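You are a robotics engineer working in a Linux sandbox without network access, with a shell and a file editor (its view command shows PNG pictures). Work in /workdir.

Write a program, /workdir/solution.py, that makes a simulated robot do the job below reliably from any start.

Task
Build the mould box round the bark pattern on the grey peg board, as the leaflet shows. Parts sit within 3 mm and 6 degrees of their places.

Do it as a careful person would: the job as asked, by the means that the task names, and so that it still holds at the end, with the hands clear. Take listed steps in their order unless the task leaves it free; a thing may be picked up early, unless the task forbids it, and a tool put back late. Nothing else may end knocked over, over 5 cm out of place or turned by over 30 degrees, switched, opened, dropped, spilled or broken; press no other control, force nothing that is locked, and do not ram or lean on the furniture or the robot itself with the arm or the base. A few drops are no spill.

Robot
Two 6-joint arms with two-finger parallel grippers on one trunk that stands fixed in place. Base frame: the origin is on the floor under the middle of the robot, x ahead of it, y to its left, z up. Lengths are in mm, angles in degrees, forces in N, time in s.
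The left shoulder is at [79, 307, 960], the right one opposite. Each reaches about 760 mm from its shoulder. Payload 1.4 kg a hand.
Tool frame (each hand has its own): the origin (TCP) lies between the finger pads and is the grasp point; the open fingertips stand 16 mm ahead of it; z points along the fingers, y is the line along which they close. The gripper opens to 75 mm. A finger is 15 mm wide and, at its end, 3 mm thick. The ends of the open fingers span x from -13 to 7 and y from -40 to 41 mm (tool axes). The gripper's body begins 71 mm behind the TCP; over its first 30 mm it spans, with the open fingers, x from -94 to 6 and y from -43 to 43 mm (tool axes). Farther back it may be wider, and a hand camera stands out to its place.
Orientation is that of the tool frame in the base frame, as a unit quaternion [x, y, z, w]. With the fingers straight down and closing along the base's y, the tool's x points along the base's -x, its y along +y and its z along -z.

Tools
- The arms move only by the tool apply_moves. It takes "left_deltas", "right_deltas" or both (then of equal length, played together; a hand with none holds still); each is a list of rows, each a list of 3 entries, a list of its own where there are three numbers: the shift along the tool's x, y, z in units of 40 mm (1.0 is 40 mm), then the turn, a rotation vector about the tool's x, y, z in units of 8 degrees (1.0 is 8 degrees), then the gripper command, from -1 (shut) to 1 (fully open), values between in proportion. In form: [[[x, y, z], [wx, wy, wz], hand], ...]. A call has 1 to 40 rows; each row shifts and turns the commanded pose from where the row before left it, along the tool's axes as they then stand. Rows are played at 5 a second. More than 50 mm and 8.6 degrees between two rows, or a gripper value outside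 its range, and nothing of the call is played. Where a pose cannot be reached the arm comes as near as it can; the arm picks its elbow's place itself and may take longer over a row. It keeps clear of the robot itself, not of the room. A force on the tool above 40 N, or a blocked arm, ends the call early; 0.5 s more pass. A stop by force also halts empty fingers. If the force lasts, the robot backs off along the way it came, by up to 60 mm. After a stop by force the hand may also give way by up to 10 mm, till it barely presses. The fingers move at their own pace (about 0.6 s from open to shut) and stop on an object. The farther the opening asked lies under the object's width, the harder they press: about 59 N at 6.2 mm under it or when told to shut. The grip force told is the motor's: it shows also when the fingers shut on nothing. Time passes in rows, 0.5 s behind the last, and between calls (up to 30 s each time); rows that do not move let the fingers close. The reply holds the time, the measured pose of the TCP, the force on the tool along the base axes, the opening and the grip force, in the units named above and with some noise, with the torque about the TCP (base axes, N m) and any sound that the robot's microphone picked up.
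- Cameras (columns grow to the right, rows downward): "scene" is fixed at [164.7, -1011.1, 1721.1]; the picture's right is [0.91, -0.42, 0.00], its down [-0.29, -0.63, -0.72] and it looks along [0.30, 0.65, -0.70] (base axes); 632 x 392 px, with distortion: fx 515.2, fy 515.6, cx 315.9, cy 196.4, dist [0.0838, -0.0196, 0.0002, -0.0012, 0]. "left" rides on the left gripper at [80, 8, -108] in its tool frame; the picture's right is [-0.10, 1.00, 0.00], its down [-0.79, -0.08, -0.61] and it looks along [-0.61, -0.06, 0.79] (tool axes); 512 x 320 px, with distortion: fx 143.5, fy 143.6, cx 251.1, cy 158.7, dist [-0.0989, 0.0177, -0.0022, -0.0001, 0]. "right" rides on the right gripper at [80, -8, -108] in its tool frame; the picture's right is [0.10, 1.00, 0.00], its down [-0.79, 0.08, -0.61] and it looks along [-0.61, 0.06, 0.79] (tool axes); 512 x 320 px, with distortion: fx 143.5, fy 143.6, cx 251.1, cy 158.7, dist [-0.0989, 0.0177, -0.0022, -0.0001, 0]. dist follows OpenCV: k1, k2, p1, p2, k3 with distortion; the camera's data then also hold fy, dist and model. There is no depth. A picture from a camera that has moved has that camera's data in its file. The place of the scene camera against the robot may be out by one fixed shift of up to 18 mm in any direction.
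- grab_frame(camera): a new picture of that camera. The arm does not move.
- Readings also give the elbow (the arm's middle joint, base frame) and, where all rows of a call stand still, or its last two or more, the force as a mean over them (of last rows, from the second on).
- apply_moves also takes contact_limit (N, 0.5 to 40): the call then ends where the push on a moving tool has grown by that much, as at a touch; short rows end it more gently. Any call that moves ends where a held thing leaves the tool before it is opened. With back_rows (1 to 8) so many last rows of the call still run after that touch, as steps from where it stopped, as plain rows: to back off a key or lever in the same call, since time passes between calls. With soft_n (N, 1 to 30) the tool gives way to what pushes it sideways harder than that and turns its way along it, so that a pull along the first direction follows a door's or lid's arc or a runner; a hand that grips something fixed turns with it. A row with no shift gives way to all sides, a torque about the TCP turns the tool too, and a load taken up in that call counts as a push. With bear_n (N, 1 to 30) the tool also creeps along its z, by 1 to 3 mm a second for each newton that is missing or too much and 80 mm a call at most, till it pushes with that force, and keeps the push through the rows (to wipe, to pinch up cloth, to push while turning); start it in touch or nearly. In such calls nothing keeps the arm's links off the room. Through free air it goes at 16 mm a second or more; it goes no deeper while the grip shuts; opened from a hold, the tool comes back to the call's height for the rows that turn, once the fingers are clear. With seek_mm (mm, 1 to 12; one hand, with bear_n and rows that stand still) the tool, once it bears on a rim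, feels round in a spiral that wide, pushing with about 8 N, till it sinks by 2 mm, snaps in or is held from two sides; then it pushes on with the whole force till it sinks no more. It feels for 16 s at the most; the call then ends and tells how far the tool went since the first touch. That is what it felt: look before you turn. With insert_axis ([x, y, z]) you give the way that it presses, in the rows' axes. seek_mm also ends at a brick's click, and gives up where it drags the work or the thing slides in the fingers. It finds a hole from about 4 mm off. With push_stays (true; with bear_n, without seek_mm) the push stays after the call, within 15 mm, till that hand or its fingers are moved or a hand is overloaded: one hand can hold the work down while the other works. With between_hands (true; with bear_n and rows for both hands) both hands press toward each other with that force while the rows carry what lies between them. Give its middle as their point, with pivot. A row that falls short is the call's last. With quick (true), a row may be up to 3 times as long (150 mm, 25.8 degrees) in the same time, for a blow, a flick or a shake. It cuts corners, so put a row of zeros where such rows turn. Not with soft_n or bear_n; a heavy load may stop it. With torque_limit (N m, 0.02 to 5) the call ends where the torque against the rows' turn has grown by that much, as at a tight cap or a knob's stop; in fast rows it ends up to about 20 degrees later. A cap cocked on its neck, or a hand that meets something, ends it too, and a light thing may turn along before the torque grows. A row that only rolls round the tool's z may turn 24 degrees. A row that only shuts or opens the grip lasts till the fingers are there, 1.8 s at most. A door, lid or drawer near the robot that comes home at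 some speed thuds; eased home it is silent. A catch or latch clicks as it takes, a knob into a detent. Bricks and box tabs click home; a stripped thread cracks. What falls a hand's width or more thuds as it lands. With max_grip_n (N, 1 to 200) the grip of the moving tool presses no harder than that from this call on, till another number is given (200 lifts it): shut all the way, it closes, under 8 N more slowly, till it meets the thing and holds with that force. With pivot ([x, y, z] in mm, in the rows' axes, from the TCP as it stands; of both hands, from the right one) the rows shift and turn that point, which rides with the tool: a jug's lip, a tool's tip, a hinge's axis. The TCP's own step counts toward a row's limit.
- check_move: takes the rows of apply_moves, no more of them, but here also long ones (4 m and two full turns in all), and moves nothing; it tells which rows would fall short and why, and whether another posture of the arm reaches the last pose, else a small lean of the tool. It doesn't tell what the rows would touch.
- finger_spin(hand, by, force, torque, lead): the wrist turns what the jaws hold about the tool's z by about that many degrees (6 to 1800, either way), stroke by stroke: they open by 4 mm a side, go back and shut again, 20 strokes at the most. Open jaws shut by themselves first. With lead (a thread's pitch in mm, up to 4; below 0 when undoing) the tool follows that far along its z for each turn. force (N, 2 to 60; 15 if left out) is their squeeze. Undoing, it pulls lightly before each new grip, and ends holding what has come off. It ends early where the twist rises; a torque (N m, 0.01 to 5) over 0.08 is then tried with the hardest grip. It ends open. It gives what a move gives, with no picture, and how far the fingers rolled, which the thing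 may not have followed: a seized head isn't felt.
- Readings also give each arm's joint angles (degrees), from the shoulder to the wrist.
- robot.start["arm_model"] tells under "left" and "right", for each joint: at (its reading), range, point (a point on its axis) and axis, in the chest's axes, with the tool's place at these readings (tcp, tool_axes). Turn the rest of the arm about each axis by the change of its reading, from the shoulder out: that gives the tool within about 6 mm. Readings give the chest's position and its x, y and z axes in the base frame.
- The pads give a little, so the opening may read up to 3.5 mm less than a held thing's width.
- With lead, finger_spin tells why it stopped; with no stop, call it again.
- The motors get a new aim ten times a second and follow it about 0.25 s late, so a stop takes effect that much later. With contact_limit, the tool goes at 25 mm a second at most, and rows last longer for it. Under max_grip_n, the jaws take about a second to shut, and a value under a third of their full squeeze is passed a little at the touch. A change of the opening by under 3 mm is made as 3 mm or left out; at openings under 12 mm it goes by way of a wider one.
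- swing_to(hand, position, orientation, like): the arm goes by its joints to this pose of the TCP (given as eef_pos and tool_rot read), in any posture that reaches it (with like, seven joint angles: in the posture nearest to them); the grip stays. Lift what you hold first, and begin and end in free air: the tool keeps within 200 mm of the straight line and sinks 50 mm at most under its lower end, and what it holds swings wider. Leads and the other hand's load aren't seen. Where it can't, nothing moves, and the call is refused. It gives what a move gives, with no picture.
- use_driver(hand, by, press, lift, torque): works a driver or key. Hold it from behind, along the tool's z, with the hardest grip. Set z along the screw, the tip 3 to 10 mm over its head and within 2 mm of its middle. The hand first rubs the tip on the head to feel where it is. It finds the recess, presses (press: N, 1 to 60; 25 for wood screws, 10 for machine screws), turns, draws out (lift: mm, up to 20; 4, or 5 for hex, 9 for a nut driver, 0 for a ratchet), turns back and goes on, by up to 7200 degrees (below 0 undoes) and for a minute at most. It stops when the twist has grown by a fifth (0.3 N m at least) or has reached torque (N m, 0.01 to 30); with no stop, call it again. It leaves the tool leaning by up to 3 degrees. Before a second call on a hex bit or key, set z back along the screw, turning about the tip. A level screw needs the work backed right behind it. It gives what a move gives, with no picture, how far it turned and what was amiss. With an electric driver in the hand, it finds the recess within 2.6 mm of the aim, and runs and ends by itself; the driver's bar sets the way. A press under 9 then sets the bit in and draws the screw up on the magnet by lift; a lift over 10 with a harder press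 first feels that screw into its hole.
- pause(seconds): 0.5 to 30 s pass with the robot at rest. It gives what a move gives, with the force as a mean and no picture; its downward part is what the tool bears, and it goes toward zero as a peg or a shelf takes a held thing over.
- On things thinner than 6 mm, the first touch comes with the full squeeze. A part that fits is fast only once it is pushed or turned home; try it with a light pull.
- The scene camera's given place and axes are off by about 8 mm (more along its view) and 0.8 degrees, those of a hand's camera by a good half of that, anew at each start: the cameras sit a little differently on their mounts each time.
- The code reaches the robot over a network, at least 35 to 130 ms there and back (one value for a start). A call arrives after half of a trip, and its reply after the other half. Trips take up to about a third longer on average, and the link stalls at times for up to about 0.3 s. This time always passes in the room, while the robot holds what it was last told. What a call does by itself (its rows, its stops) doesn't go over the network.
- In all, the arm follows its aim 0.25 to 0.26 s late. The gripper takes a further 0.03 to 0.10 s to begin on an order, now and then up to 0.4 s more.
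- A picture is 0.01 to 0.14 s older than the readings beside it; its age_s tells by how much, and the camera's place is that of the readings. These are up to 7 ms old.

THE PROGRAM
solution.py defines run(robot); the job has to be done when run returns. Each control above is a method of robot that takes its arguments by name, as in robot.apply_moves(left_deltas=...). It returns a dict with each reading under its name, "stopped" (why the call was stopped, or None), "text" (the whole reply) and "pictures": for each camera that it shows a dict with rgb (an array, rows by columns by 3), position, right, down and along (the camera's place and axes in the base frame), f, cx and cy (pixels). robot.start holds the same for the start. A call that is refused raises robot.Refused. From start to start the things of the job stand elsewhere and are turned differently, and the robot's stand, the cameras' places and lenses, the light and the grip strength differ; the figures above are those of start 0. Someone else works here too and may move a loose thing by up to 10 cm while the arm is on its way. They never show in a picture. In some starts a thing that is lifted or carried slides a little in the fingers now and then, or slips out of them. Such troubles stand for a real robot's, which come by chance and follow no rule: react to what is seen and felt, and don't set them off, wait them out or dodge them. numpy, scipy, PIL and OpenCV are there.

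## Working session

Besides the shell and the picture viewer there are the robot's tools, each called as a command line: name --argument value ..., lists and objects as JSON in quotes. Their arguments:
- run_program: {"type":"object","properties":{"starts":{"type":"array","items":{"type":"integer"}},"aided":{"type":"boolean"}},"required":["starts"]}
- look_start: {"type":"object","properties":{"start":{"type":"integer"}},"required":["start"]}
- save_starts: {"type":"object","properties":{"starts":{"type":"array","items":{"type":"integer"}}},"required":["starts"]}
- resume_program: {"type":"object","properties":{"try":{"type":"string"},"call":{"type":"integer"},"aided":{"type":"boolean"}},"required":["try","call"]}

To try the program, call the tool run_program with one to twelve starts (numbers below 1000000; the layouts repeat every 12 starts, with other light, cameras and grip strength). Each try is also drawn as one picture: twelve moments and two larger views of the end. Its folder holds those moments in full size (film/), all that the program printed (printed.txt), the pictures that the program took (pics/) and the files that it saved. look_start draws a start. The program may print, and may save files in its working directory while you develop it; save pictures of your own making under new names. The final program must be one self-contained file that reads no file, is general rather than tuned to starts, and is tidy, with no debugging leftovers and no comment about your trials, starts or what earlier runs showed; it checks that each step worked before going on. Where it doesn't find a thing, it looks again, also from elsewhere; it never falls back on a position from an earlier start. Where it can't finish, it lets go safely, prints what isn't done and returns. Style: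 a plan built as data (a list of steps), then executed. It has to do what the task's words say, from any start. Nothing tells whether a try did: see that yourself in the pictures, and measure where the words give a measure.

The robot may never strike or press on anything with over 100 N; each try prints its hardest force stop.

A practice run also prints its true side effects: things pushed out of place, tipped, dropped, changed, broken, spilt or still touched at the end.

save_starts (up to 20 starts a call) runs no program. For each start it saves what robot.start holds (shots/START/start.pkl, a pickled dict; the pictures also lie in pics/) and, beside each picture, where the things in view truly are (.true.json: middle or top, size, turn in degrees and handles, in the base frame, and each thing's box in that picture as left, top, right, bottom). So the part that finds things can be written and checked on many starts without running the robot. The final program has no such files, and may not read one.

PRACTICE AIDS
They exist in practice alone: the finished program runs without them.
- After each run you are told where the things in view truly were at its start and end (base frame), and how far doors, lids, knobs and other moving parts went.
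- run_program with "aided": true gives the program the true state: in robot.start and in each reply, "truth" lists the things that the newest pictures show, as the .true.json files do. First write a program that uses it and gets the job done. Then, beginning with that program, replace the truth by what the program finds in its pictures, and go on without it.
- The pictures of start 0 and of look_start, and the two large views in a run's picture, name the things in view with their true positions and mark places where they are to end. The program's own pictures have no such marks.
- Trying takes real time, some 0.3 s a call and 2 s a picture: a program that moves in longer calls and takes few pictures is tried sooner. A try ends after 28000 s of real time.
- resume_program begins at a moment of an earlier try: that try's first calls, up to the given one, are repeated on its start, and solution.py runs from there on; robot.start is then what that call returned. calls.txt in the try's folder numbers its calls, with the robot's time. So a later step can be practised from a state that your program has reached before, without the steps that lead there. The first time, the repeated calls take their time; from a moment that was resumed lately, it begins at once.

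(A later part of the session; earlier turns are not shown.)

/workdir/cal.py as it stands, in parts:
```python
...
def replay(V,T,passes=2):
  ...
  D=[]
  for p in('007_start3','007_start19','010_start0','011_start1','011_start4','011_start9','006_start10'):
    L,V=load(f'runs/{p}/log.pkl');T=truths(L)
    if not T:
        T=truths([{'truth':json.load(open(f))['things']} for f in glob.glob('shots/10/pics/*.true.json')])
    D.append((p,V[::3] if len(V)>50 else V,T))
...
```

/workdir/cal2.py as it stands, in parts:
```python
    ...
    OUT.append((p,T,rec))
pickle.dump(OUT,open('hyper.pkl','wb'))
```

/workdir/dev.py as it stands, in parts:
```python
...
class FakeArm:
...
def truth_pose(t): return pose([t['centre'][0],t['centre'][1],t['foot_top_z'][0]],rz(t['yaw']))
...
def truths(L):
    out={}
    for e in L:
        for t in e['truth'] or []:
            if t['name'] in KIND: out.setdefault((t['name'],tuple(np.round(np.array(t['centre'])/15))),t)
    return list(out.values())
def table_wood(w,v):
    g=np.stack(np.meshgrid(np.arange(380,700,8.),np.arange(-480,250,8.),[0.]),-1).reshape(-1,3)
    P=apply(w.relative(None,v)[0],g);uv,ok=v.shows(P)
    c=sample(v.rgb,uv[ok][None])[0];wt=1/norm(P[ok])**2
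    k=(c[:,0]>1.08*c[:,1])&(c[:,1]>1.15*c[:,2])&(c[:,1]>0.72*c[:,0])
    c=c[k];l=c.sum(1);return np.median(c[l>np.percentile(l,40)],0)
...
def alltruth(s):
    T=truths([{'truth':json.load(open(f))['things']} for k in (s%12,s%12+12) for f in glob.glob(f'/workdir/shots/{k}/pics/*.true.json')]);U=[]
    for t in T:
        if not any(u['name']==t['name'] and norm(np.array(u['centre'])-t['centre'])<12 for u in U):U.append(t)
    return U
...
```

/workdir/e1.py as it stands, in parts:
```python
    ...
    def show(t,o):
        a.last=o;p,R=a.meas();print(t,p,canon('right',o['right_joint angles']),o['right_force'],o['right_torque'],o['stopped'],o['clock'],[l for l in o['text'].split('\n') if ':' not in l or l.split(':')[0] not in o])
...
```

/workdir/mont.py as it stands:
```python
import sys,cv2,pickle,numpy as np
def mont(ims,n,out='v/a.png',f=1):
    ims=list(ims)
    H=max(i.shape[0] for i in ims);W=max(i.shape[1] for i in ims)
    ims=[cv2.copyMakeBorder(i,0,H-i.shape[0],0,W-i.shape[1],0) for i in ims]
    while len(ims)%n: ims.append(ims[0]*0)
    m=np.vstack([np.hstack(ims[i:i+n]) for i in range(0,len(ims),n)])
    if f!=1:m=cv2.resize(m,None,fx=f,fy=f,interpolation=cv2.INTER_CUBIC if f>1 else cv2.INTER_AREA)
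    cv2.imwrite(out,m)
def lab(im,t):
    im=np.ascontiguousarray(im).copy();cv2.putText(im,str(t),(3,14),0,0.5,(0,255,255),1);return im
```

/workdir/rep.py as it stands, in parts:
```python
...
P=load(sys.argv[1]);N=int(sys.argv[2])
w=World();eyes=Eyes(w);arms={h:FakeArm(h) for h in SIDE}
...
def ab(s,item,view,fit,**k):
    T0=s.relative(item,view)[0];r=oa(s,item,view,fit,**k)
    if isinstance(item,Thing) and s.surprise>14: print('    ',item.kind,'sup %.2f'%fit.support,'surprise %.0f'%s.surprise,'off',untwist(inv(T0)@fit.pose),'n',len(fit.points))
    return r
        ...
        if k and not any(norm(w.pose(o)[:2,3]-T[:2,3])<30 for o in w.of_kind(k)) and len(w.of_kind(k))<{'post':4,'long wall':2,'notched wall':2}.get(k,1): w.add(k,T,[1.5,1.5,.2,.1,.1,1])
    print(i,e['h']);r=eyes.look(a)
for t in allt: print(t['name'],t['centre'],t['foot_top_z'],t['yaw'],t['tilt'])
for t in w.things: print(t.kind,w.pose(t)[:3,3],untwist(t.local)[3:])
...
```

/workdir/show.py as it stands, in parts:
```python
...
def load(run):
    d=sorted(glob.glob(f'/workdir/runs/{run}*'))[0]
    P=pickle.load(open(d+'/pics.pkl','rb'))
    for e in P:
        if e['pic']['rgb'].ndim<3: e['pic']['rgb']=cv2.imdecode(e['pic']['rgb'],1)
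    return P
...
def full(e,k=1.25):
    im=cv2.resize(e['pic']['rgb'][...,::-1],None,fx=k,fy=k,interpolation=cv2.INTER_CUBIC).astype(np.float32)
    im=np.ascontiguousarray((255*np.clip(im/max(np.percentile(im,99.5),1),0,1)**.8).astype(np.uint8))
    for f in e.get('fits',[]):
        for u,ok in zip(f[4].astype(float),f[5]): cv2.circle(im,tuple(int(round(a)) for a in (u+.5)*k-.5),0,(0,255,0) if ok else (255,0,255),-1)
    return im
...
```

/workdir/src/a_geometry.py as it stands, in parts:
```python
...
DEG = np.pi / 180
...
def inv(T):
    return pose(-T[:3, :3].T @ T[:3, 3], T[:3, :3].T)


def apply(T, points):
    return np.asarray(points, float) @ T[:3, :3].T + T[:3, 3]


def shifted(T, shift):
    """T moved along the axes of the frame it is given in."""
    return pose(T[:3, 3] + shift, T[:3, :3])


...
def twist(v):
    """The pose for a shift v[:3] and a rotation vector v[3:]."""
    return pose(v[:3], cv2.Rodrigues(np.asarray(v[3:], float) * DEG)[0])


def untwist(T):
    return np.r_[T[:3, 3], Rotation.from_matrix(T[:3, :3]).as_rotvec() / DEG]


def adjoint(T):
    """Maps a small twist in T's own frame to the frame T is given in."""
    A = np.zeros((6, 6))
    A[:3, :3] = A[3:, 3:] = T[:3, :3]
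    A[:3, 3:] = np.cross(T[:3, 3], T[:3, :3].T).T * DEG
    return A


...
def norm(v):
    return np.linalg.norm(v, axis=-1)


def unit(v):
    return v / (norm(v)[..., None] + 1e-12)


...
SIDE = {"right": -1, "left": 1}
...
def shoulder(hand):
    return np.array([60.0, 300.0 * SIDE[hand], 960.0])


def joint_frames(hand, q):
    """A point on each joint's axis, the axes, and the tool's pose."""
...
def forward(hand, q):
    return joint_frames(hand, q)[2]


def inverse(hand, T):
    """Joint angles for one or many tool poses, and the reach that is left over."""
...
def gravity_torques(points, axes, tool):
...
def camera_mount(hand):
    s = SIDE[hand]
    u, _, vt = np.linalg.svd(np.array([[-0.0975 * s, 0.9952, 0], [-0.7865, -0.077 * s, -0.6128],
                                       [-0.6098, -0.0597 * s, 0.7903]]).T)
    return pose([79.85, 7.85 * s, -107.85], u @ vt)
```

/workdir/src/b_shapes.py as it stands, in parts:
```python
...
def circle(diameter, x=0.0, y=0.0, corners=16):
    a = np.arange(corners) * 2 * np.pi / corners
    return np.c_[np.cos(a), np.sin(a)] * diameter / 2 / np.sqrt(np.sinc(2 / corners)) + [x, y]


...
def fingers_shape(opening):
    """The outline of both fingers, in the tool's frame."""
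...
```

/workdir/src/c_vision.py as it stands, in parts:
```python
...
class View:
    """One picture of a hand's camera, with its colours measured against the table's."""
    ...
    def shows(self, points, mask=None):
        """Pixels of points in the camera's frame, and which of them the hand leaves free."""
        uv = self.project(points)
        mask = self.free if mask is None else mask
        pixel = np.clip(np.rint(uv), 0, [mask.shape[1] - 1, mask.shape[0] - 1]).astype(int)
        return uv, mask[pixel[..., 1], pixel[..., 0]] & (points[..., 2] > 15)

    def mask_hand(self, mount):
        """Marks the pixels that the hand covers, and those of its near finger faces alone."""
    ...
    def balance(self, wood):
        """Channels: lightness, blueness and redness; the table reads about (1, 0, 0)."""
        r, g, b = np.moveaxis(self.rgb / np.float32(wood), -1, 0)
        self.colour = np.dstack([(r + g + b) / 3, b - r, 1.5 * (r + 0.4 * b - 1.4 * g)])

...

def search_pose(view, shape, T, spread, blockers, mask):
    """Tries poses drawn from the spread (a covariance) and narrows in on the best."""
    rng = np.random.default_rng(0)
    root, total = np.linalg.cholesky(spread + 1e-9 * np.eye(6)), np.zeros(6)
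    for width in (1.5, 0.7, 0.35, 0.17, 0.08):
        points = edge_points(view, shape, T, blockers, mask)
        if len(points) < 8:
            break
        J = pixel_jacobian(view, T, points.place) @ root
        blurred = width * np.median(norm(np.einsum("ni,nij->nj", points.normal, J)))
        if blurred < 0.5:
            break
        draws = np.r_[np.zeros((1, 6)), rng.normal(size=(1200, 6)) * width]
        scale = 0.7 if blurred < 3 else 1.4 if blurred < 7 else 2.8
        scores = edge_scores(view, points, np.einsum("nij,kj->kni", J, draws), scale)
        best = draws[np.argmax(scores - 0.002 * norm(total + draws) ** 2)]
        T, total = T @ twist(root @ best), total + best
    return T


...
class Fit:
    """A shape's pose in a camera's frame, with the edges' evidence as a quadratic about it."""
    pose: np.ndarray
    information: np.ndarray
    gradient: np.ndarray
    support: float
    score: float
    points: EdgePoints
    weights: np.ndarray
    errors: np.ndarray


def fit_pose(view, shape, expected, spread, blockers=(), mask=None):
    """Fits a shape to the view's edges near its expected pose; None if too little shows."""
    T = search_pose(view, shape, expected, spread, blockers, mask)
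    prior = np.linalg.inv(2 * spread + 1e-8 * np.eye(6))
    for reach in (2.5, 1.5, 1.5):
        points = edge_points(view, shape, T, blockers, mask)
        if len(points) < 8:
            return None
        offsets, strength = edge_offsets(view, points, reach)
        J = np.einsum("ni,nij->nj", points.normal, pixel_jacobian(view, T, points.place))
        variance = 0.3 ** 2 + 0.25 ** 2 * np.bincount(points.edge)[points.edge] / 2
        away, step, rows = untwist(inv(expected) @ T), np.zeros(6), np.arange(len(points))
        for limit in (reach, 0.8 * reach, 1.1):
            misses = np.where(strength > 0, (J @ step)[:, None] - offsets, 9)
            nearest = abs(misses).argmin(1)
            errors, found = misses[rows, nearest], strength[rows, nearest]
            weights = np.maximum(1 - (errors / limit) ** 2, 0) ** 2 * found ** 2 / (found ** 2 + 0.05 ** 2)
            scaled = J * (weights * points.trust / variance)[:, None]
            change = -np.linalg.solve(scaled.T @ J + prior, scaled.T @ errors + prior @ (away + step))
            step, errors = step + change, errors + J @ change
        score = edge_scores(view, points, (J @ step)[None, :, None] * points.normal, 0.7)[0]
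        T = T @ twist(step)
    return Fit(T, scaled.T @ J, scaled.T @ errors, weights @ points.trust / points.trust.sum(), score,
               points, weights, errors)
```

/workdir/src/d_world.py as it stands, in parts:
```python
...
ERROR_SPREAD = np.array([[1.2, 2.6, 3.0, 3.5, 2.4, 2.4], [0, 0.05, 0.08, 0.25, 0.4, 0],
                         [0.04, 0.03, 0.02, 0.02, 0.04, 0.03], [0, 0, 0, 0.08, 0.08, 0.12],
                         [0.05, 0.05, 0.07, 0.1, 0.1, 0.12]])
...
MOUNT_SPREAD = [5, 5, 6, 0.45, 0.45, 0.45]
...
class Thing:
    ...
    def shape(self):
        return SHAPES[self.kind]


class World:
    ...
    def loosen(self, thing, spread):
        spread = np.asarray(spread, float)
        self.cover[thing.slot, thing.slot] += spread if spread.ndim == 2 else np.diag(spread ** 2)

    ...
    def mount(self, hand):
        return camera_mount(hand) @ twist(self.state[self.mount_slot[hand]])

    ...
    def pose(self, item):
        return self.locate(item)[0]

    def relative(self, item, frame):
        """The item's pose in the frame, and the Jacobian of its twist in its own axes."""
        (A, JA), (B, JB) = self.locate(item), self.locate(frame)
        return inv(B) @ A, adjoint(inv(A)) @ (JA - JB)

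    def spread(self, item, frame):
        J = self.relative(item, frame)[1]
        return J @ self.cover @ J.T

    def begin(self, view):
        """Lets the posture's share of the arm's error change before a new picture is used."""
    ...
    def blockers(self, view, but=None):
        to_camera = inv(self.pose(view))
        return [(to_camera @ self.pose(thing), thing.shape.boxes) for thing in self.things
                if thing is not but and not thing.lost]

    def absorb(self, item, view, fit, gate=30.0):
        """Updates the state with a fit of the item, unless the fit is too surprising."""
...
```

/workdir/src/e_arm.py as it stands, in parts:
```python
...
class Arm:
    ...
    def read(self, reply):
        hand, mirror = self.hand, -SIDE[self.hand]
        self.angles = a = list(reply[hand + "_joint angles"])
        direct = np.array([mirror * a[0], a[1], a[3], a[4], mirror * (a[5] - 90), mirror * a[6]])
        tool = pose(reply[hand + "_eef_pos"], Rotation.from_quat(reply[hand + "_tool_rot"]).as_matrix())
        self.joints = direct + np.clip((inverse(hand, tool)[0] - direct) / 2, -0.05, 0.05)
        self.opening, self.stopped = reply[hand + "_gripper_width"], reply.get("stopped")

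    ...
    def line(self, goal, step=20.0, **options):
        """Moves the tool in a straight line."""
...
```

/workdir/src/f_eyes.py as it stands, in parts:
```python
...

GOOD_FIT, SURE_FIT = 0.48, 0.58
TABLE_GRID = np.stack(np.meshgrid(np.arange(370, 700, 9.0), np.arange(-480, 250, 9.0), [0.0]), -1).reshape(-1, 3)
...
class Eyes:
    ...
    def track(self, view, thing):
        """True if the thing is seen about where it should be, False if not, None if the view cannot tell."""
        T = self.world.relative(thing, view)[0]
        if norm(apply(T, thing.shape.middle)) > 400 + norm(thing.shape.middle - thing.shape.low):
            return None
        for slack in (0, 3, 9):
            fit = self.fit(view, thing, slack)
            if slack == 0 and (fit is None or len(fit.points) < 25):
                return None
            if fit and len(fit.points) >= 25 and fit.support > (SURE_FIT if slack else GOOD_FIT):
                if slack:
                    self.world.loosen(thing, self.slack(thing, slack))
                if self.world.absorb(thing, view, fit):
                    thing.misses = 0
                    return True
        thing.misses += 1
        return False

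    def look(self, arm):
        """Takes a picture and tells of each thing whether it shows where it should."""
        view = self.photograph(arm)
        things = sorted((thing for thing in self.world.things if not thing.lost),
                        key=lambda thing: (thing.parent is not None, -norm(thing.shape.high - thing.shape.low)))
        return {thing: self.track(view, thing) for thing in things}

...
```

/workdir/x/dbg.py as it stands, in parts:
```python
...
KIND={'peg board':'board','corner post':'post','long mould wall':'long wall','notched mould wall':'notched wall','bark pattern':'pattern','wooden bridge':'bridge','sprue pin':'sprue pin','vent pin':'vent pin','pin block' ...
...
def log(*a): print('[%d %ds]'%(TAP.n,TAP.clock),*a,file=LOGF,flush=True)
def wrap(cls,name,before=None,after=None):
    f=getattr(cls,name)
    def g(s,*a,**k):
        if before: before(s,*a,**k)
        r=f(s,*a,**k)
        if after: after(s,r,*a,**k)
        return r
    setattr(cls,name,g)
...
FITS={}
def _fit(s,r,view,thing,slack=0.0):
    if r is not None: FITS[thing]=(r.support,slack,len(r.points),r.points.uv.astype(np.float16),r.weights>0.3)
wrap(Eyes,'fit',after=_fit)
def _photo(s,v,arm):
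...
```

```bash
cd /workdir && python3 - <<'EOF'
s=open('src/c_vision.py').read()
s=s.replace('''def search_pose(view, shape, T, spread, blockers, mask):
    """Tries poses drawn from the spread (a covariance) and narrows in on the best."""
    rng = np.random.default_rng(0)
    root, total = np.linalg.cholesky(spread + 1e-9 * np.eye(6)), np.zeros(6)
''','''def search_pose(view, shape, T, spread, blockers, mask, rng):
    """Tries poses drawn from the spread (a covariance) and narrows in on the best; also tells how wide it began."""
    root, total, widest = np.linalg.cholesky(spread + 1e-9 * np.eye(6)), np.zeros(6), 0.0
''')
s=s.replace('''        if blurred < 0.5:
            break
''','''        widest = max(widest, blurred)
        if blurred < 0.5:
            break
''')
s=s.replace('''        T, total = T @ twist(root @ best), total + best
    return T
''','''        T, total = T @ twist(root @ best), total + best
    return T, widest
''')
s=s.replace('''def fit_pose(view, shape, expected, spread, blockers=(), mask=None):
    """Fits a shape to the view's edges near its expected pose; None if too little shows."""
    T = search_pose(view, shape, expected, spread, blockers, mask)
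    prior''','''def fit_pose(view, shape, expected, spread, blockers=(), mask=None):
    """Fits a shape to the view's edges near its expected pose; None if too little shows."""
    rng, best = np.random.default_rng(0), None
    for attempt in range(6):
        T, width = search_pose(view, shape, expected, spread, blockers, mask, rng)
        fit = refine_pose(view, shape, T, expected, spread, blockers, mask)
        if fit and (best is None or fit.merit > best.merit):
            best = fit
        if width < 4 + 3 * attempt or best and best.merit > 0.68:
            break
    return best


def refine_pose(view, shape, T, expected, spread, blockers, mask):
    prior''')
s=s.replace('''    errors: np.ndarray

''','''    errors: np.ndarray

    @property
    def merit(self):
        """The share of the edges that the picture bears out, less for only a few."""
        return self.support * len(self.points) / (len(self.points) + 6)

''')
open('src/c_vision.py','w').write(s)
s=open('src/f_eyes.py').read()
a=s.index("        for slack in (0, 3, 9):");b=s.index("        thing.misses += 1")
s=s[:a]+'''        first = self.fit(view, thing)
        if first is None or len(first.points) < 25:
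            return None
        if first.support > GOOD_FIT and self.accept(view, thing, first):
            return True
        for slack in (3, 9):
            fit = self.fit(view, thing, slack)
            better = fit and (fit.support > first.support + 0.08 or first.support > GOOD_FIT)
            if better and len(fit.points) >= 25 and fit.support > GOOD_FIT and self.accept(view, thing, fit, slack):
                return True
        if first.support > FAINT_FIT and self.accept(view, thing, first):
            return True
'''+s[b:]
s=s.replace('''    def look(self, arm):''','''    def accept(self, view, thing, fit, slack=0.0):
        before = self.world.cover.copy()
        self.world.loosen(thing, self.slack(thing, slack))
        if self.world.absorb(thing, view, fit):
            thing.misses = 0
            return True
        self.world.cover = before
        return False

    def look(self, arm):''')
s=s.replace("GOOD_FIT, SURE_FIT = 0.48, 0.58","FAINT_FIT, GOOD_FIT, SURE_FIT = 0.36, 0.52, 0.58")
open('src/f_eyes.py','w').write(s)
s=open('x/dbg.py').read()
s=s.replace('''def _fit(s,r,view,thing,slack=0.0):
    if r is not None: FITS[thing]=(r.support,slack,len(r.points),r.points.uv.astype(np.float16),r.weights>0.3)
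wrap(Eyes,'fit',after=_fit)''','''def _keep(thing,r,slack): FITS[thing]=(r.support,slack,len(r.points),r.points.uv.astype(np.float16),r.weights>0.3)
wrap(Eyes,'fit',after=lambda s,r,view,thing,slack=0.0:r is not None and not slack and _keep(thing,r,0))
wrap(Eyes,'accept',after=lambda s,r,view,thing,fit,slack=0.0:r and _keep(thing,fit,slack))''')
open('x/dbg.py','w').write(s)
EOF
time python3 rep.py 012 16 | grep -v "^right \[\|^left \[" | head -40; python3 cal2.py | tail -4
```

```text
0 right
1 right
2 right
3 right
     post sup 0.60 surprise 47 off [-2.27 -2.12 -0.98  0.24 -0.1  -0.83] n 88
     post sup 0.69 surprise 23 off [-2.6   2.27  0.25 -0.02  0.1   0.2 ] n 145
     sprue pin sup 0.80 surprise 93 off [-2.08  0.22 -2.25 -0.03 -0.07  0.16] n 59
4 right
     board sup 0.78 surprise 15 off [ 3.54  0.49 -1.24  0.05 -0.57  0.01] n 225
     post sup 0.53 surprise 15 off [ 1.18  0.81  0.72 -0.09 -0.11 -0.48] n 42
     sprue pin sup 0.71 surprise 18 off [ 0.74 -0.61  0.37 -0.06 -0.05  1.1 ] n 35
5 right
     board sup 0.81 surprise 37 off [ 3.98 -1.58 -4.29 -0.29 -0.55 -0.12] n 287
     board sup 0.79 surprise 22 off [ 4.72 -2.04 -3.47 -0.19 -0.53 -0.28] n 287
     vent pin sup 0.65 surprise 17 off [ 0.29 -0.47 -0.88 -0.09  0.07 -0.09] n 38
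6 right
7 right
     post sup 0.60 surprise 35 off [ 2.62  0.92 -0.1   0.02  0.02  0.66] n 104
8 left
     board sup 0.77 surprise 23 off [-25.06 -26.26 -21.3   -5.41   3.12  -1.53] n 210
9 left
10 left
     board sup 0.83 surprise 61 off [10.98  0.25  4.06  0.12 -0.78 -0.  ] n 245
     board sup 0.88 surprise 20 off [11.81  0.22  3.33 -0.15 -0.62 -0.01] n 244
     notched wall sup 0.90 surprise 75 off [ 0.17 -5.73  0.5  -0.24  0.04 -0.01] n 98
     post sup 0.66 surprise 23 off [-3.59 -0.19  1.06 -0.19  0.07 -0.51] n 104
11 left
     board sup 0.63 surprise 27 off [ 2.98 -1.2   3.42 -0.11 -0.15 -0.26] n 228
     long wall sup 0.87 surprise 65 off [ 0.61 -3.6   0.4  -0.01  0.29  0.18] n 122
     long wall sup 0.76 surprise 24 off [-0.02 -1.87  0.33 -0.02  0.09 -0.33] n 127
     notched wall sup 0.86 surprise 34 off [-0.1  -1.76  0.6   0.04  0.15  0.01] n 94
12 left
13 left
14 right
     board sup 0.76 surprise 32 off [-4.2  -1.31 -1.91 -0.26  0.36  0.12] n 237
     long wall sup 0.74 surprise 41 off [-4.29  4.15  1.06  0.27  0.12  0.45] n 53
     long wall sup 0.78 surprise 37 off [-3.12  3.79 -0.24  0.21  0.18  0.21] n 50
     notched wall sup 0.79 surprise 38 off [-3.47  3.71  0.39  0.22  0.14  0.26] n 61
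     pattern sup 0.69 surprise 39 off [-0.71  4.3   0.56  0.27 -0.09  0.11] n 106
15 right
006_start10 r 17 tot [ 0.34  0.23 -0.47  0.98  0.78  0.98] sag [-0.    0.    0.2  -0.09] tool err [ 1.85  1.14 -0.28  0.66  0.68  0.67] sd [0.6 1.1 0.5 0.2 0.2 0.1]
006_start10 l 5 tot [-1.93 -2.93  3.99 -5.47 -1.69 -2.77] sag [0.15 0.21 0.1  0.22] tool err [ -8.49 -14.75  -6.24  -0.18  -4.48  -1.26] sd [2.4 1.8 1.8 0.8 0.4 0.4]
012 r 10 tot [ 0.21  0.72 -0.72  0.94  1.81  1.08] sag [ 0.03 -0.05  0.07  0.06] tool err [ 1.48 -2.38  1.38  1.53  0.72  0.84] sd [2.3 1.3 1.  0.4 1.  0.2]
012 l 6 tot [ 0.16 -0.94 -2.67  4.   -5.48 -2.5 ] sag [ 0.07  0.11  0.32 -0.07] tool err [  0.38  11.65 -18.44  -4.43  -0.13  -2.64] sd [10.7  4.3  2.5  1.3  3.   0.2]
real	0m7.205s
user	0m11.252s
sys	0m0.218s
```

```bash
cd /workdir && cat > cal3.py <<'EOF'
exec(open('rep.py').read().split("for t in allt")[0].replace("print(i,e['h']);","").replace("s.surprise>14","False"))
from scipy.optimize import least_squares
T=alltruth(int(sys.argv[3]));things=[(KIND[t['name']],truth_pose(t)) for t in T]
for i,v in enumerate(eyes.views):
    C=w.pose(v);rec=[]
    for th in w.things:
        if norm(w.relative(th,v)[0][:3,3])>480: continue
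        f=eyes.fit(v,th,3)
        if f and f.support>0.55 and len(f.points)>30: rec.append((min((P for k,P in things if k==th.kind),key=lambda P:norm(P[:3,3]-w.pose(th)[:3,3])),f))
    def res(x):
        Ci=inv(C@twist(x));r=[]
        for Pt,f in rec:
            I=np.linalg.inv(np.eye(6)+f.information@np.diag([.3,.3,.02,.003,.003,.2]))@f.information;ev,V=np.linalg.eigh((I+I.T)/2);r.append(np.sqrt(np.maximum(ev,0))*(V.T@untwist(inv(f.pose)@Ci@Pt)))
        return np.concatenate(r)
    o=least_squares(res,np.zeros(6),loss='soft_l1');h=v.arm.hand;tool=C@twist(o.x)@inv(w.mount(h))
    print(i,h[0],len(rec),'cost %.0f'%o.cost,'q',v.joints.round(0),'dq',inverse(h,tool)[0]-v.joints,'tool',untwist(inv(forward(h,v.joints))@tool).round(1),'lag',np.sign(v.lag).astype(int))
EOF
python3 cal3.py 012 16 10
```

```text
Traceback (most recent call last):
  File "/workdir/cal3.py", line 9, in <module>
    if f and f.support>0.55 and len(f.points)>30: rec.append((min((P for k,P in things if k==th.kind),key=lambda P:norm(P[:3,3]-w.pose(th)[:3,3])),f))
                                                              ~~~^^^^^^^^^^^^^^^^^^^^^^^^^^^^^^^^^^^^^^^^^^^^^^^^^^^^^^^^^^^^^^^^^^^^^^^^^^^^^^^^^
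ValueError: min() iterable argument is empty
```

```bash
cd /workdir && sed -i 's/^T=alltruth(int(sys.argv\[3\]));/T=allt;/' cal3.py && python3 cal3.py 012 16 10
```

```text
0 r 6 cost 17 q [31. 17. 91. 71. -0. 21.] dq [ 0.35  0.42 -1.03  1.05  1.56  1.3 ] tool [-1.1 -1.4 -2.   1.6 -0.2  0.9] lag [ 1  1 -1  1  1  1]
1 r 7 cost 5 q [ 38.  30.  72.  65. -10. -37.] dq [ 0.28  1.09 -1.8   1.82  1.92  1.09] tool [ 2.4 -1.7 -0.9  0.8  2.   1. ] lag [ 1  1 -1 -1 -1 -1]
2 r 12 cost 10 q [22. 37. 63. 60. 12. 35.] dq [ 0.51  1.5  -2.48  2.06  1.37  1.17] tool [-0.2  1.5  0.6  1.5  0.1  0.5] lag [-1  1  1 -1  1  1]
3 r 7 cost 16 q [ -0.  41.  59.  51.  -6. -10.] dq [ 0.66  1.29 -2.19  1.9   1.5   1.47] tool [0.3 2.8 1.5 1.  1.2 1. ] lag [-1  1 -1  1 -1 -1]
4 r 9 cost 8 q [  8.  17.  91.  72.  -2. -43.] dq [ 0.62  0.61 -1.07  0.99  1.36  1.76] tool [-0.4  0.4 -2.1  0.7  1.3  1.2] lag [ 1 -1  1  1  1 -1]
5 r 5 cost 6 q [-32.  19.  89.  71.  -1. -23.] dq [ 1.18  0.51 -1.08  1.29  0.99  1.79] tool [-1.2  4.9 -2.4  0.6  1.   0.6] lag [-1  1  1 -1  1  1]
6 r 2 cost 3 q [-23.  37.  65.  56.   4.  10.] dq [ 0.67  1.6  -2.75  2.51  1.43  1.62] tool [0.6 2.7 0.4 1.4 1.1 0.9] lag [ 1  1 -1 -1  1  1]
7 r 7 cost 5 q [11. 18. 92. 68. 14. 80.] dq [ 0.26  0.76 -1.22  1.26  1.25  1.23] tool [-2.3  0.7 -0.4  0.9 -1.1  0.8] lag [ 1 -1  1  1  1  1]
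8 l 7 cost 2 q [-33.  22.  85.  73.  -0. -23.] dq [-2.03 -4.01  4.61 -6.08 -1.27 -2.91] tool [ -1.4 -11.9  -0.9   1.2  -5.5  -0.9] lag [ 1  1 -1  1 -1 -1]
9 l 6 cost 4 q [-37.  36.  66.  73.  12.  48.] dq [-1.9  -3.92  5.41 -6.7  -1.68 -3.07] tool [-12.2  -3.2  -0.9  -4.4  -2.2  -0.2] lag [-1  1 -1 -1  1  1]
10 l 8 cost 7 q [-25.  42.  59.  56.  -7. -12.] dq [-1.33 -4.83  7.23 -7.04 -1.21 -2.09] tool [-4.  -9.9 -8.3  0.5 -4.8 -1.5] lag [ 1  1 -1  1 -1 -1]
11 l 6 cost 4 q [-7. 39. 61. 61.  2.  4.] dq [-0.83 -5.07  7.29 -6.87 -1.43 -1.67] tool [-4.  -4.1 -7.1 -1.4 -4.6 -0.8] lag [ 1 -1 -1  1  1  1]
12 l 3 cost 0 q [-11.  18.  89.  79.   1.  19.] dq [-1.04 -4.12  4.06 -5.16 -1.19 -2.1 ] tool [-4.  -2.2 -1.  -2.8 -4.5 -1. ] lag [-1 -1  1  1 -1  1]
13 l 6 cost 2 q [-21.  26.  79.  75. -13. -70.] dq [-1.26 -4.7   5.8  -6.38 -1.15 -2.33] tool [ 2.7 -5.5 -4.5  4.8 -2.8 -2.3] lag [-1  1 -1 -1 -1 -1]
14 r 8 cost 7 q [45. 38. 82. 44.  0.  5.] dq [ 0.03  1.07 -1.73  1.93  1.69  1.03] tool [ 0.5 -3.9  0.6  1.8  1.1  1. ] lag [ 1  1 -1  1  1  1]
15 r 6 cost 11 q [45. 42. 87. 34. -0.  5.] dq [-0.01  0.89 -1.44  1.94  1.83  1.1 ] tool [ 1.6 -4.7  0.7  1.9  1.2  1.1] lag [ 1  1  1 -1 -1 -1]
```

```bash
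cd /workdir && cat > cal4.py <<'EOF'
from cal import *
import show
from scipy.optimize import least_squares
D=[]
for p in('007_start3','007_start19','007_start7','010_start0','011_start1','011_start4','011_start9','006_start10'):
    L,V=load(f'runs/{p}/log.pkl');T=truths(L) or truths([{'truth':json.load(open(f))['things']} for f in glob.glob('shots/10/pics/*.true.json')])
    if p=='007_start7': continue
    D.append((p,V[::2] if len(V)>50 else V,T))
P=show.load('012')[:16];V=[]
for e in P:
    a=FakeArm(e['h']);a.joints,a.lag,a.opening=e['joints'],e['lag'],e['opening'];V.append((a,e['pic']))
D.append(('012',V,truths([{'truth':e['truth']} for e in P])))
ERROR_SPREAD[4]=[.3,.3,.4,.5,.4,.4]
OUT=[]
for p,V,T in D:
    w,fits,tr=replay(V,T,1);rec=[]
    for a,pic in V:
        h=a.hand;v=View(pic,a);w.begin(v);v.mask_hand(w.mount(h));v.balance(table_wood(w,v));got=[]
        f=fit_pose(v,fingers_shape(a.opening),w.relative(a,v)[0],w.spread(a,v)+np.eye(6)*.01,mask=np.ones_like(v.free));got.append((-1,f.pose,f.information,f.gradient))
        for th in sorted(w.things,key=lambda t:-np.prod(t.shape.high-t.shape.low)):
            T_=w.relative(th,v)[0]
            if norm(apply(T_,th.shape.middle))>400+norm(th.shape.middle-th.shape.low):continue
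            f=fit_pose(v,th.shape,T_,w.spread(th,v)+np.diag([1,1,.3,.02,.02,.1]),w.blockers(v,th))
            if f is not None and f.support>0.55 and len(f.points)>25 and w.absorb(th,v,f,60):got.append((w.things.index(th),f.pose,f.information,f.gradient))
        rec.append((h,a.joints,a.lag,got,inverse(h,w.pose(a))[0]-a.joints))
    OUT.append((p,T,rec));print(p,[len(r[3]) for r in rec])
pickle.dump(OUT,open('hyper.pkl','wb'))
ims=[]
for p,T,rec in OUT:
  for h in SIDE:
    R=[r for r in rec if r[0]==h and len(r[3])>2]
    if len(R)<5: continue
    for j in range(6):
        im=np.full((100,200,3),255,np.uint8);q=np.array([r[1][j] for r in R]);d=np.array([r[4][j] for r in R]);d0=d.mean();c=[0,35,80,55,0,0][j];sp=[60,45,45,45,45,110][j]
        cv2.line(im,(0,50),(200,50),(200,200,200))
        for a,b,r in zip(q,d,R): cv2.circle(im,(int(100+(a-c)/sp*95),int(50-(b-d0)*28)),2,(255,0,0) if r[2][j]>0 else (0,0,255),-1)
        cv2.putText(im,'%s%s J%d %.1f'%(p[4:],h[0],j+1,d0),(2,10),0,.33,(0,0,0));cv2.rectangle(im,(0,0),(199,99),(0,0,0));ims.append(im)
mont(ims,6)
EOF
time python3 cal4.py
```

```text
007_start3 [6, 7, 14, 7, 7, 10, 7, 9, 7, 7, 7, 7, 7, 8, 8, 9, 8, 10, 7, 8, 7, 12, 7, 7, 8, 13, 11, 9, 14, 13, 8, 9, 12, 9, 9, 8, 7, 8, 6, 7, 8, 8, 8, 7, 8, 12, 7, 11, 6, 8]
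007_start19 [5, 8, 12, 8, 8, 11, 8, 10, 6, 5, 8, 10, 6, 10, 11, 9, 12, 6, 12, 12, 11, 13, 13, 7, 7, 9, 8, 7, 7, 7, 6, 10, 7, 9, 10, 9, 12, 7, 4, 2, 11, 9, 8, 8, 8, 5, 6, 6, 5, 5]
010_start0 [5, 7, 11, 6, 5, 5, 7, 6, 6, 6, 7, 8, 4, 8]
011_start1 [6, 7, 10, 5, 7, 6, 2, 6, 6, 7, 8, 7, 5, 8]
011_start4 [4, 3, 10, 5, 6, 2, 3, 7, 7, 5, 12, 9, 5, 9]
011_start9 [9, 7, 10, 6, 8, 8, 3, 6, 7, 7, 7, 7, 7, 8]
006_start10 [12, 9, 7, 9, 9, 10, 9, 10, 4, 3, 4, 6, 3, 4, 5, 5, 5, 9, 11, 5, 5, 6]
012 [8, 9, 12, 8, 10, 6, 5, 9, 2, 2, 3, 2, 2, 2, 9, 7]
real	1m22.178s
user	2m31.022s
sys	0m1.794s
```

View /workdir/v/a.png

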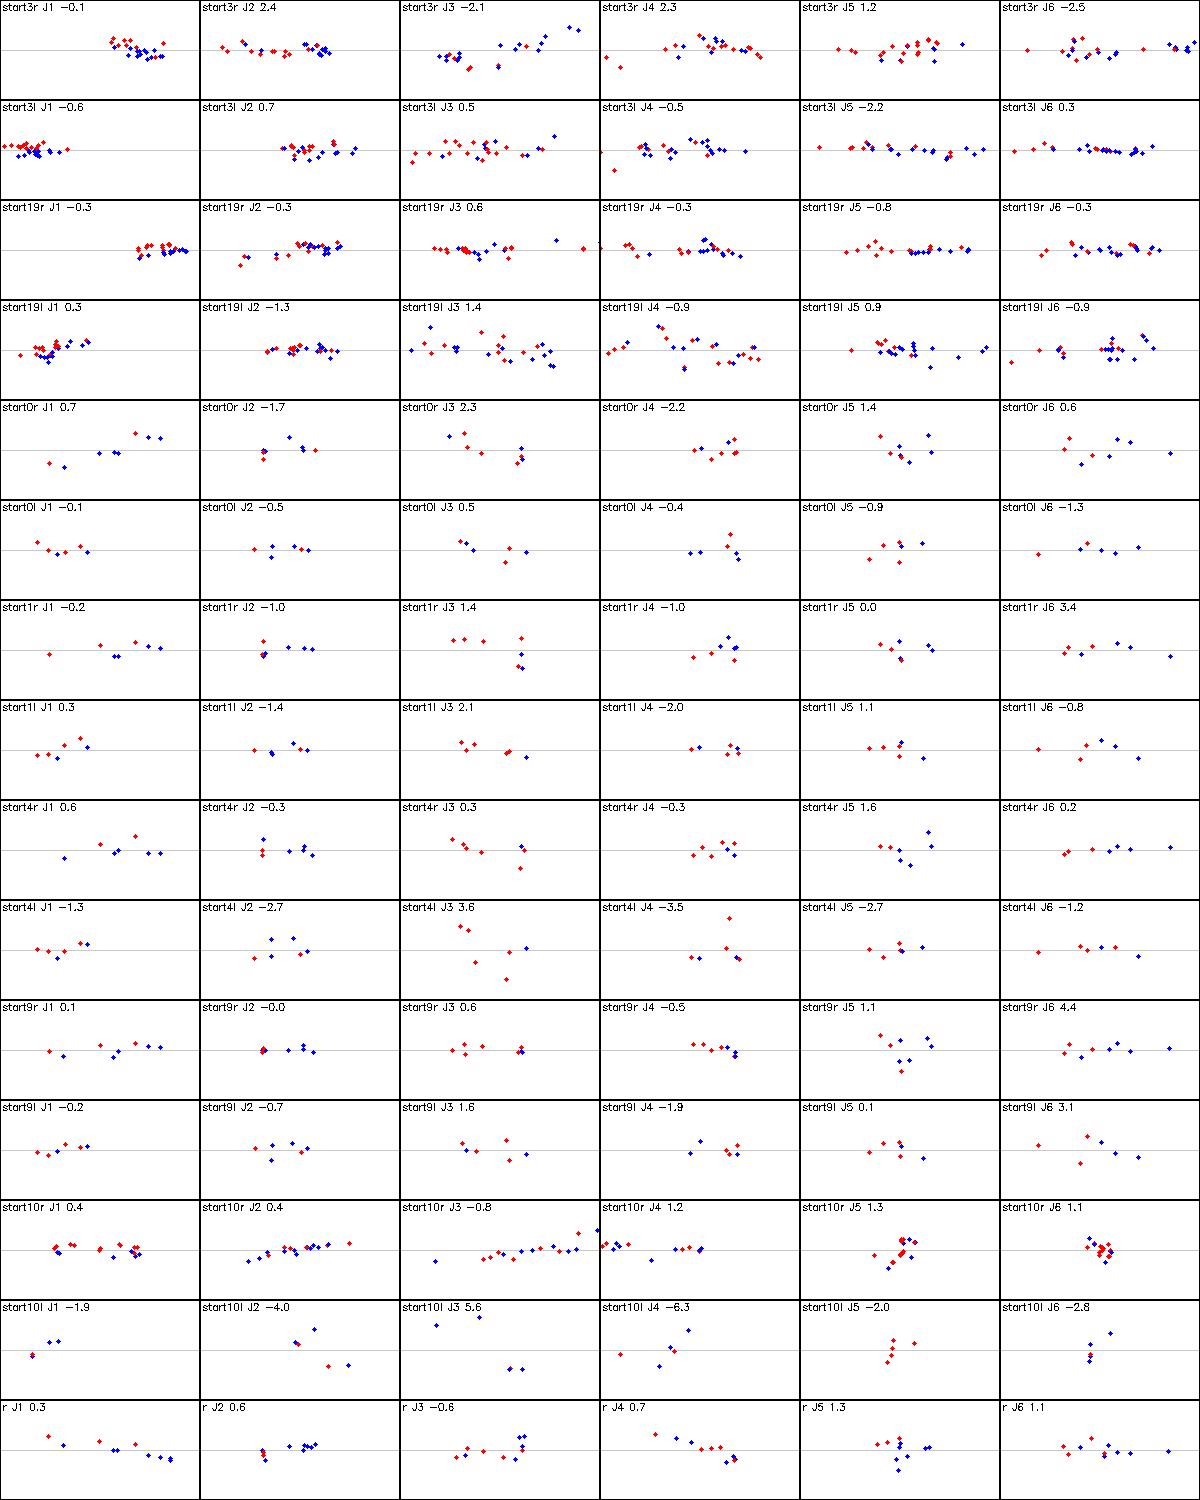

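```bash
cd /workdir && cat > hyper.py <<'EOF'
from dev import *
from scipy.optimize import minimize
OUT=pickle.load(open('hyper.pkl','rb'))
Q0=np.array([0,35,80,55,0,0.])
G=[('off',6),('sag',6),('lag',6),('grav',6),('gain',6),('quad',6),('base',6),('tool',6),('link',3),('mount',6)]
IDX={};n=0
for k,m in G: IDX[k]=np.arange(n,n+m);n+=m
NA=n
def cam(h,q,lag,a,rest):
    tq=gravity_torques(*joint_frames(h,q));d=(q-Q0)*DEG
    e=a[IDX['off']]+a[IDX['sag']]*tq+a[IDX['lag']]*np.tanh(lag/.15)+a[IDX['grav']]*np.tanh(tq/.05)+a[IDX['gain']]*np.sin(d)+a[IDX['quad']]*(1-np.cos(d))+rest
    P,A,T=joint_frames(h,q+e);L=a[IDX['link']]
    T=shifted(T,L[0]*unit(P[2]-P[1])+L[1]*unit(P[3]-P[2])+L[2]*unit(P[4]-P[3]));S=pose(shoulder(h))
    return S@twist(a[IDX['base']])@inv(S)@T@twist(a[IDX['tool']])@camera_mount(h)@twist(a[IDX['mount']])
FL=np.diag(np.square([.15,.15,.15,.05,.05,.05]))
broad=np.r_[[4]*6,[.2]*6,[.2]*6,[.2]*6,[1.5]*6,[1]*6,[10,10,10,1,1,1],[3]*3,[2]*3,[2]*3,MOUNT_SPREAD]
DATA=[]
for p,T,rec in OUT:
    if p=='012': rec=[r for r in rec if r[0]=='right']
    rec=[r for r in rec if len(r[3])>2];nt=len(T);nv=len(rec);N=2*NA+6*nt+6*nv;x=np.zeros(N);o={'right':0,'left':NA}
    for h in SIDE:
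        R=[r[4] for r in rec if r[0]==h]
        if R: x[o[h]:o[h]+6]=np.mean(R,0)
    sd=np.r_[broad,broad,np.tile([.35,.35,.1,.05,.05,.3],nt),np.tile([.2]*6,nv)]
    for it in range(3):
        Hs=[];rs=[]
        for i,(h,q,lag,got,_) in enumerate(rec):
            a=x[o[h]:o[h]+NA];rsl=slice(2*NA+6*nt+6*i,2*NA+6*nt+6*i+6);rest=x[rsl];C=cam(h,q,lag,a,rest);Ci=inv(C);JC=np.zeros((6,N))
            for k in range(NA): b=a.copy();b[k]+=1e-3;JC[:,o[h]+k]=untwist(Ci@cam(h,q,lag,b,rest))*1e3
            JC[:,rsl]=JC[:,o[h]:o[h]+6]
            for t,Fp,I,g in got:
                soft=np.linalg.inv(np.eye(6)+I@FL);I2=soft@I;ev,V=np.linalg.eigh((I2+I2.T)/2);k=ev>1e-5;rt=np.sqrt(ev[k]);rows=V[:,k].T;J=np.zeros((6,N))
                if t<0:
                    E=inv(camera_mount(h)@twist(a[IDX['mount']]));J[:,o[h]+IDX['mount']]=-adjoint(inv(E))
                else:
                    sl=slice(2*NA+6*t,2*NA+6*t+6);E=Ci@truth_pose(T[t])@twist(x[sl]);J=-adjoint(inv(E))@JC;J[:,sl]+=np.eye(6)
                r=rt*(rows@untwist(inv(Fp)@E))+rows@soft@g/rt;wt=1 if it==0 else min(1,np.sqrt(20/(r@r+1e-9)))
                Hs.append(wt*rt[:,None]*(rows@J));rs.append(wt*r)
        H=np.vstack(Hs);r=np.concatenate(rs);y=H@x-r;x=np.linalg.solve(H.T@H+np.diag(sd**-2),H.T@y)
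    print(p,len(r),'chi2/n %.2f'%np.mean((H@x-y)**2))
    for h in SIDE:
        a=x[o[h]:o[h]+NA];print('  ',h[0],*['%s%s'%(k,a[IDX[k]].round(1)) for k in('off','gain','base','tool')])
    DATA.append((H.T@H,H.T@y,nt,[(r[0],r[1]) for r in rec]))
pickle.dump((DATA,IDX,NA),open('hyper2.pkl','wb'))
EOF
time python3 hyper.py
```

```text
007_start3 2559 chi2/n 0.64
   r off[ 0.2  1.2 -1.1  2.5  1.2 -1.9] gain[-0.3  0.   0.4  0.  -0.2  0. ] base[ 5.9  0.9  0.8  0.1 -0.7  0. ] tool[ 0.  -0.4 -0.5 -0.  -0.5 -0.3]
   l off[-0.6 -0.1  0.5  0.4 -1.8  0.1] gain[-0.   0.2  0.2 -0.1 -0.4  0. ] base[ 2.5 -0.9  0.3 -0.2 -0.7 -0. ] tool[ 0.1  0.3  0.  -0.  -0.5 -0.1]
007_start19 2464 chi2/n 0.57
   r off[-0.3  0.1  0.1 -0.2 -1.2 -0.3] gain[-0.3  0.5  0.2  0.  -0.1 -0.1] base[-2.  -1.1  0.5 -0.2 -0.4 -0. ] tool[ 0.2 -0.1 -1.1 -0.1 -0.2 -0.1]
   l off[ 0.4  1.  -0.8 -0.8  1.2 -0.7] gain[-0.2 -0.1  0.2  0.  -0.7  0. ] base[-5.9  2.4  0.2 -0.1 -0.9  0. ] tool[-0.4 -0.2 -0.8  0.2 -0.5 -0.1]
010_start0 544 chi2/n 0.62
   r off[ 0.5  0.3 -0.2 -1.4  1.4  0.5] gain[-0.1  0.2 -0.1 -0.1  0.3 -0.1] base[-8.   0.4 -0.2  0.1 -0.9  0. ] tool[-0.1  0.2 -0.8  0.  -0.2  0. ]
   l off[-0.3  0.  -0.   0.6 -0.6 -1. ] gain[ 0.1 -0.1 -0.5 -0.1 -0.6 -0. ] base[ 4.1  0.8  0.4  0.2 -0.4 -0. ] tool[-0.1  0.7 -0.5  0.1 -0.9 -0.5]
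011_start1 526 chi2/n 0.57
   r off[ 0.  -0.2 -0.1 -0.  -0.2  3.2] gain[-0.   0.2 -0.3  0.  -0.6  0. ] base[-1.4 -3.2  0.6 -0.1 -0.5  0. ] tool[-0.1  0.9  0.9  0.  -0.6  0.5]
   l off[ 0.1  0.4 -0.  -1.   1.8 -0.7] gain[ 0.1  0.1 -0.1 -0.6 -0.2 -0.1] base[-4.1  5.2  1.5  0.4 -1.   0. ] tool[ 0.2  0.8  1.2 -0.  -0.2 -0.5]
011_start4 505 chi2/n 0.72
   r off[ 0.4  0.8 -0.  -0.3  1.6  0.1] gain[0.2 0.2 0.1 0.3 0.2 0.1] base[-1.5  0.6  0.1  0.2 -1.1  0. ] tool[-0.6  0.5 -1.5 -0.  -0.5 -0.1]
   l off[-1.  -0.  -0.3 -1.4 -2.7 -0.3] gain[-0.   0.1 -0.2 -0.3 -0.5 -0. ] base[-7.  -0.6 -0.  -0.2 -0.3 -0.1] tool[ 0.2  0.7 -0.3  0.2 -0.7 -0.3]
011_start9 598 chi2/n 0.63
   r off[0.1 0.5 0.2 0.2 0.9 3.9] gain[-0.   0.1  0.  -0.5 -0.2  0. ] base[ 0.  -1.5  1.3 -0.  -0.9  0. ] tool[-0.6  1.   0.1  0.1 -0.4  0.6]
   l off[ 0.1 -0.4 -0.  -0.6  0.8  2.8] gain[-0.1  0.1 -0.3 -0.2 -0.3 -0.1] base[-2.5  0.6 -1.   0.8 -0.6  0. ] tool[-1.1  0.8  0.5  0.4 -0.1  0.4]
006_start10 900 chi2/n 0.79
   r off[ 0.1 -0.4 -0.3  1.1  0.4  0.8] gain[ 0.  -0.1  0.2 -0.3 -0.2 -0.1] base[ 1.9  1.  -1.7 -0.1 -0.9  0. ] tool[-1.2 -0.3 -0.3  0.7 -0.3  0.3]
   l off[-0.8  0.3 -0.6 -3.7 -1.1 -1.6] gain[-0.4 -0.4 -0.7 -0.2 -0.3  0.2] base[-16.    0.   -0.8   0.   -0.   -0. ] tool[ 0.5 -0.6 -1.  -0.3 -0.9 -0.2]
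012 495 chi2/n 0.61
   r off[ 0.2 -0.6  0.4  1.1  1.3  1.2] gain[-0.   0.4  0.  -0.8  0.   0.1] base[ 3.6  1.8 -1.2  0.  -0.6  0. ] tool[-0.6  0.5  0.7  0.  -0.1  0.1]
   l off[0. 0. 0. 0. 0. 0.] gain[0. 0. 0. 0. 0. 0.] base[0. 0. 0. 0. 0. 0.] tool[0. 0. 0. 0. 0. 0.]
real	0m11.228s
user	0m13.810s
sys	0m0.085s
```

```bash
cd /workdir && cat > hyper3.py <<'EOF'
import pickle,numpy as np,sys
from scipy.optimize import minimize
from scipy.linalg import cho_factor,cho_solve
np.set_printoptions(precision=2,suppress=True,linewidth=170)
DATA,IDX,NA=pickle.load(open('hyper2.pkl','rb'))
def nll(ls,mean,lrest,ljit,L,grad=True):
    tot=0;gl=np.zeros(NA);gm=np.zeros(NA);gr=np.zeros(6);gj=np.zeros(6)
    for A,b,nt,vs in DATA:
        N=len(b);C=np.zeros((N,N));s2=np.exp(2*ls);C[np.arange(2*NA+6*nt),np.arange(2*NA+6*nt)]=np.r_[s2,s2,np.tile([.35,.35,.1,.05,.05,.3],nt)**2]
        q=np.array([v[1] for v in vs]);hs=np.array([v[0] for v in vs]);K=np.exp(-np.linalg.norm(q[:,None]-q[None],axis=-1)/L)*(hs[:,None]==hs[None]);o=2*NA+6*nt
        C[o:,o:]=np.kron(K,np.diag(np.exp(2*lrest)))+np.kron(np.eye(len(q)),np.diag(np.exp(2*ljit)))
        m=np.zeros(N);m[:NA]=m[NA:2*NA]=mean;bb=b-A@m;M=np.eye(N)+A@C;W=np.linalg.solve(M,np.c_[A,bb]);al=W[:,-1];S=W[:,:-1]
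        tot+=.5*(np.linalg.slogdet(M)[1]-2*b@m+m@A@m-bb@C@al);Gm=.5*(S-np.outer(al,al));d=np.diag(Gm)
        gl+=2*s2*(d[:NA]+d[NA:2*NA]);gm-=al[:NA]+al[NA:2*NA];B=Gm[o:,o:].reshape(len(q),6,len(q),6)
        gr+=2*np.exp(2*lrest)*np.einsum('ajbj,ab->j',B,K);gj+=2*np.exp(2*ljit)*np.einsum('ajaj->j',B)
    return tot,gl,gm,gr,gj
s0=np.r_[[1]*6,[.05]*6,[.03]*6,[.05]*6,[.3]*6,[.3]*6,[4,2,1,.3,.3,.3],[1]*3,[.3]*3,[1]*3,[5,5,6,.45,.45,.45]]
def go(name,use,means):
    on=np.zeros(NA,bool);mo=np.zeros(NA,bool)
    for k in use: on[IDX[k] if isinstance(k,str) else IDX[k[0]][k[1]]]=True
    for k in means: mo[IDX[k] if isinstance(k,str) else IDX[k[0]][k[1]]]=True
    def un(x):
        ls=np.full(NA,-9.);ls[on]=x[:on.sum()];m=np.zeros(NA);m[mo]=x[on.sum():-12]*s0[mo];return ls,m,x[-12:-6],x[-6:]
    def f(x):
        t,gl,gm,gr,gj=nll(*un(x),60);return t-f0,np.r_[gl[on],gm[mo]*s0[mo],gr,gj]
    x=np.r_[np.log(s0[on]),np.zeros(mo.sum()),np.log([.06]*6),np.log([.04]*6)];f0=0;f0=f(x)[0]
    r=minimize(f,x,jac=True,method='L-BFGS-B',bounds=[(-6,3)]*on.sum()+[(-9,9)]*mo.sum()+[(-5,1)]*12,options=dict(maxiter=60));ls,m,lr,lj=un(r.x);print(name,'nll %.1f'%((r.fun+f0)-REF[0] if REF else 0));
    if not REF: REF.append(r.fun+f0)
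    for k in IDX:
        if on[IDX[k]].any() or mo[IDX[k]].any(): print('   ',k,'sd',np.exp(ls[IDX[k]]),'mean',m[IDX[k]])
    print('    rest',np.exp(lr),'jit',np.exp(lj))
REF=[]
go('all',list(IDX),list(IDX))
go('base xy',['off','sag','lag','grav','mount',('base',[0,1])],['off','sag','lag','grav','mount'])
EOF
time python3 hyper3.py
```

```text
all nll 0.0
    off sd [0.22 0.13 0.23 1.52 1.28 1.9 ] mean [ 0.02  0.65 -0.43 -0.49  0.14  0.49]
    sag sd [0.05 0.   0.01 0.02 0.03 0.05] mean [ 0.   -0.    0.09  0.22  0.05  0.01]
    lag sd [0.   0.02 0.01 0.   0.   0.  ] mean [-0.16 -0.04 -0.01 -0.02 -0.07 -0.05]
    grav sd [0.05 0.06 0.05 0.02 0.   0.02] mean [ 0.    0.   -0.    0.07  0.05  0.2 ]
    gain sd [0.01 0.07 0.01 0.05 0.01 0.  ] mean [-0.02  0.42  0.1  -0.04 -0.26  0.01]
    quad sd [0.07 0.06 0.01 0.02 0.06 0.02] mean [ 0.05 -0.27  0.09 -0.13  0.19 -0.03]
    base sd [7.17 2.03 0.06 0.12 0.1  0.32] mean [-3.06 -0.13 -0.04 -0.03 -0.83  0.03]
    tool sd [0.21 0.23 0.55 0.05 0.15 0.08] mean [-0.18  0.45 -0.07  0.16 -0.41  0.05]
    link sd [0.13 0.06 0.16] mean [ 0.58  0.98 -0.5 ]
    mount sd [2.57 3.11 4.98 0.29 0.27 0.29] mean [-1.13  0.46 -1.11  0.32  0.33  0.05]
    rest [0.01 0.03 0.01 0.01 0.03 0.04] jit [0.06 0.02 0.01 0.03 0.01 0.01]
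base xy nll 441.1
    off sd [0.41 0.01 0.22 1.55 1.34 1.91] mean [ 0.09 -0.82  0.13 -0.5   0.2   0.5 ]
    sag sd [0.05 0.   0.02 0.06 0.04 0.05] mean [ 0.    0.06 -0.03  0.13 -0.05  0.01]
    lag sd [0.   0.02 0.   0.   0.   0.  ] mean [-0.15 -0.02 -0.   -0.02 -0.04 -0.03]
    grav sd [0.05 0.02 0.05 0.   0.01 0.03] mean [ 0.   -0.    0.    0.12  0.05  0.12]
    base sd [7.78 1.58 0.   0.   0.   0.  ] mean [0. 0. 0. 0. 0. 0.]
    mount sd [2.62 3.13 4.99 0.32 0.3  0.3 ] mean [-0.85  0.24 -1.14  0.2   0.26  0.07]
    rest [0.1  0.09 0.06 0.09 0.22 0.12] jit [0.04 0.01 0.01 0.01 0.01 0.01]
real	0m14.105s
user	0m27.670s
sys	0m0.295s
```

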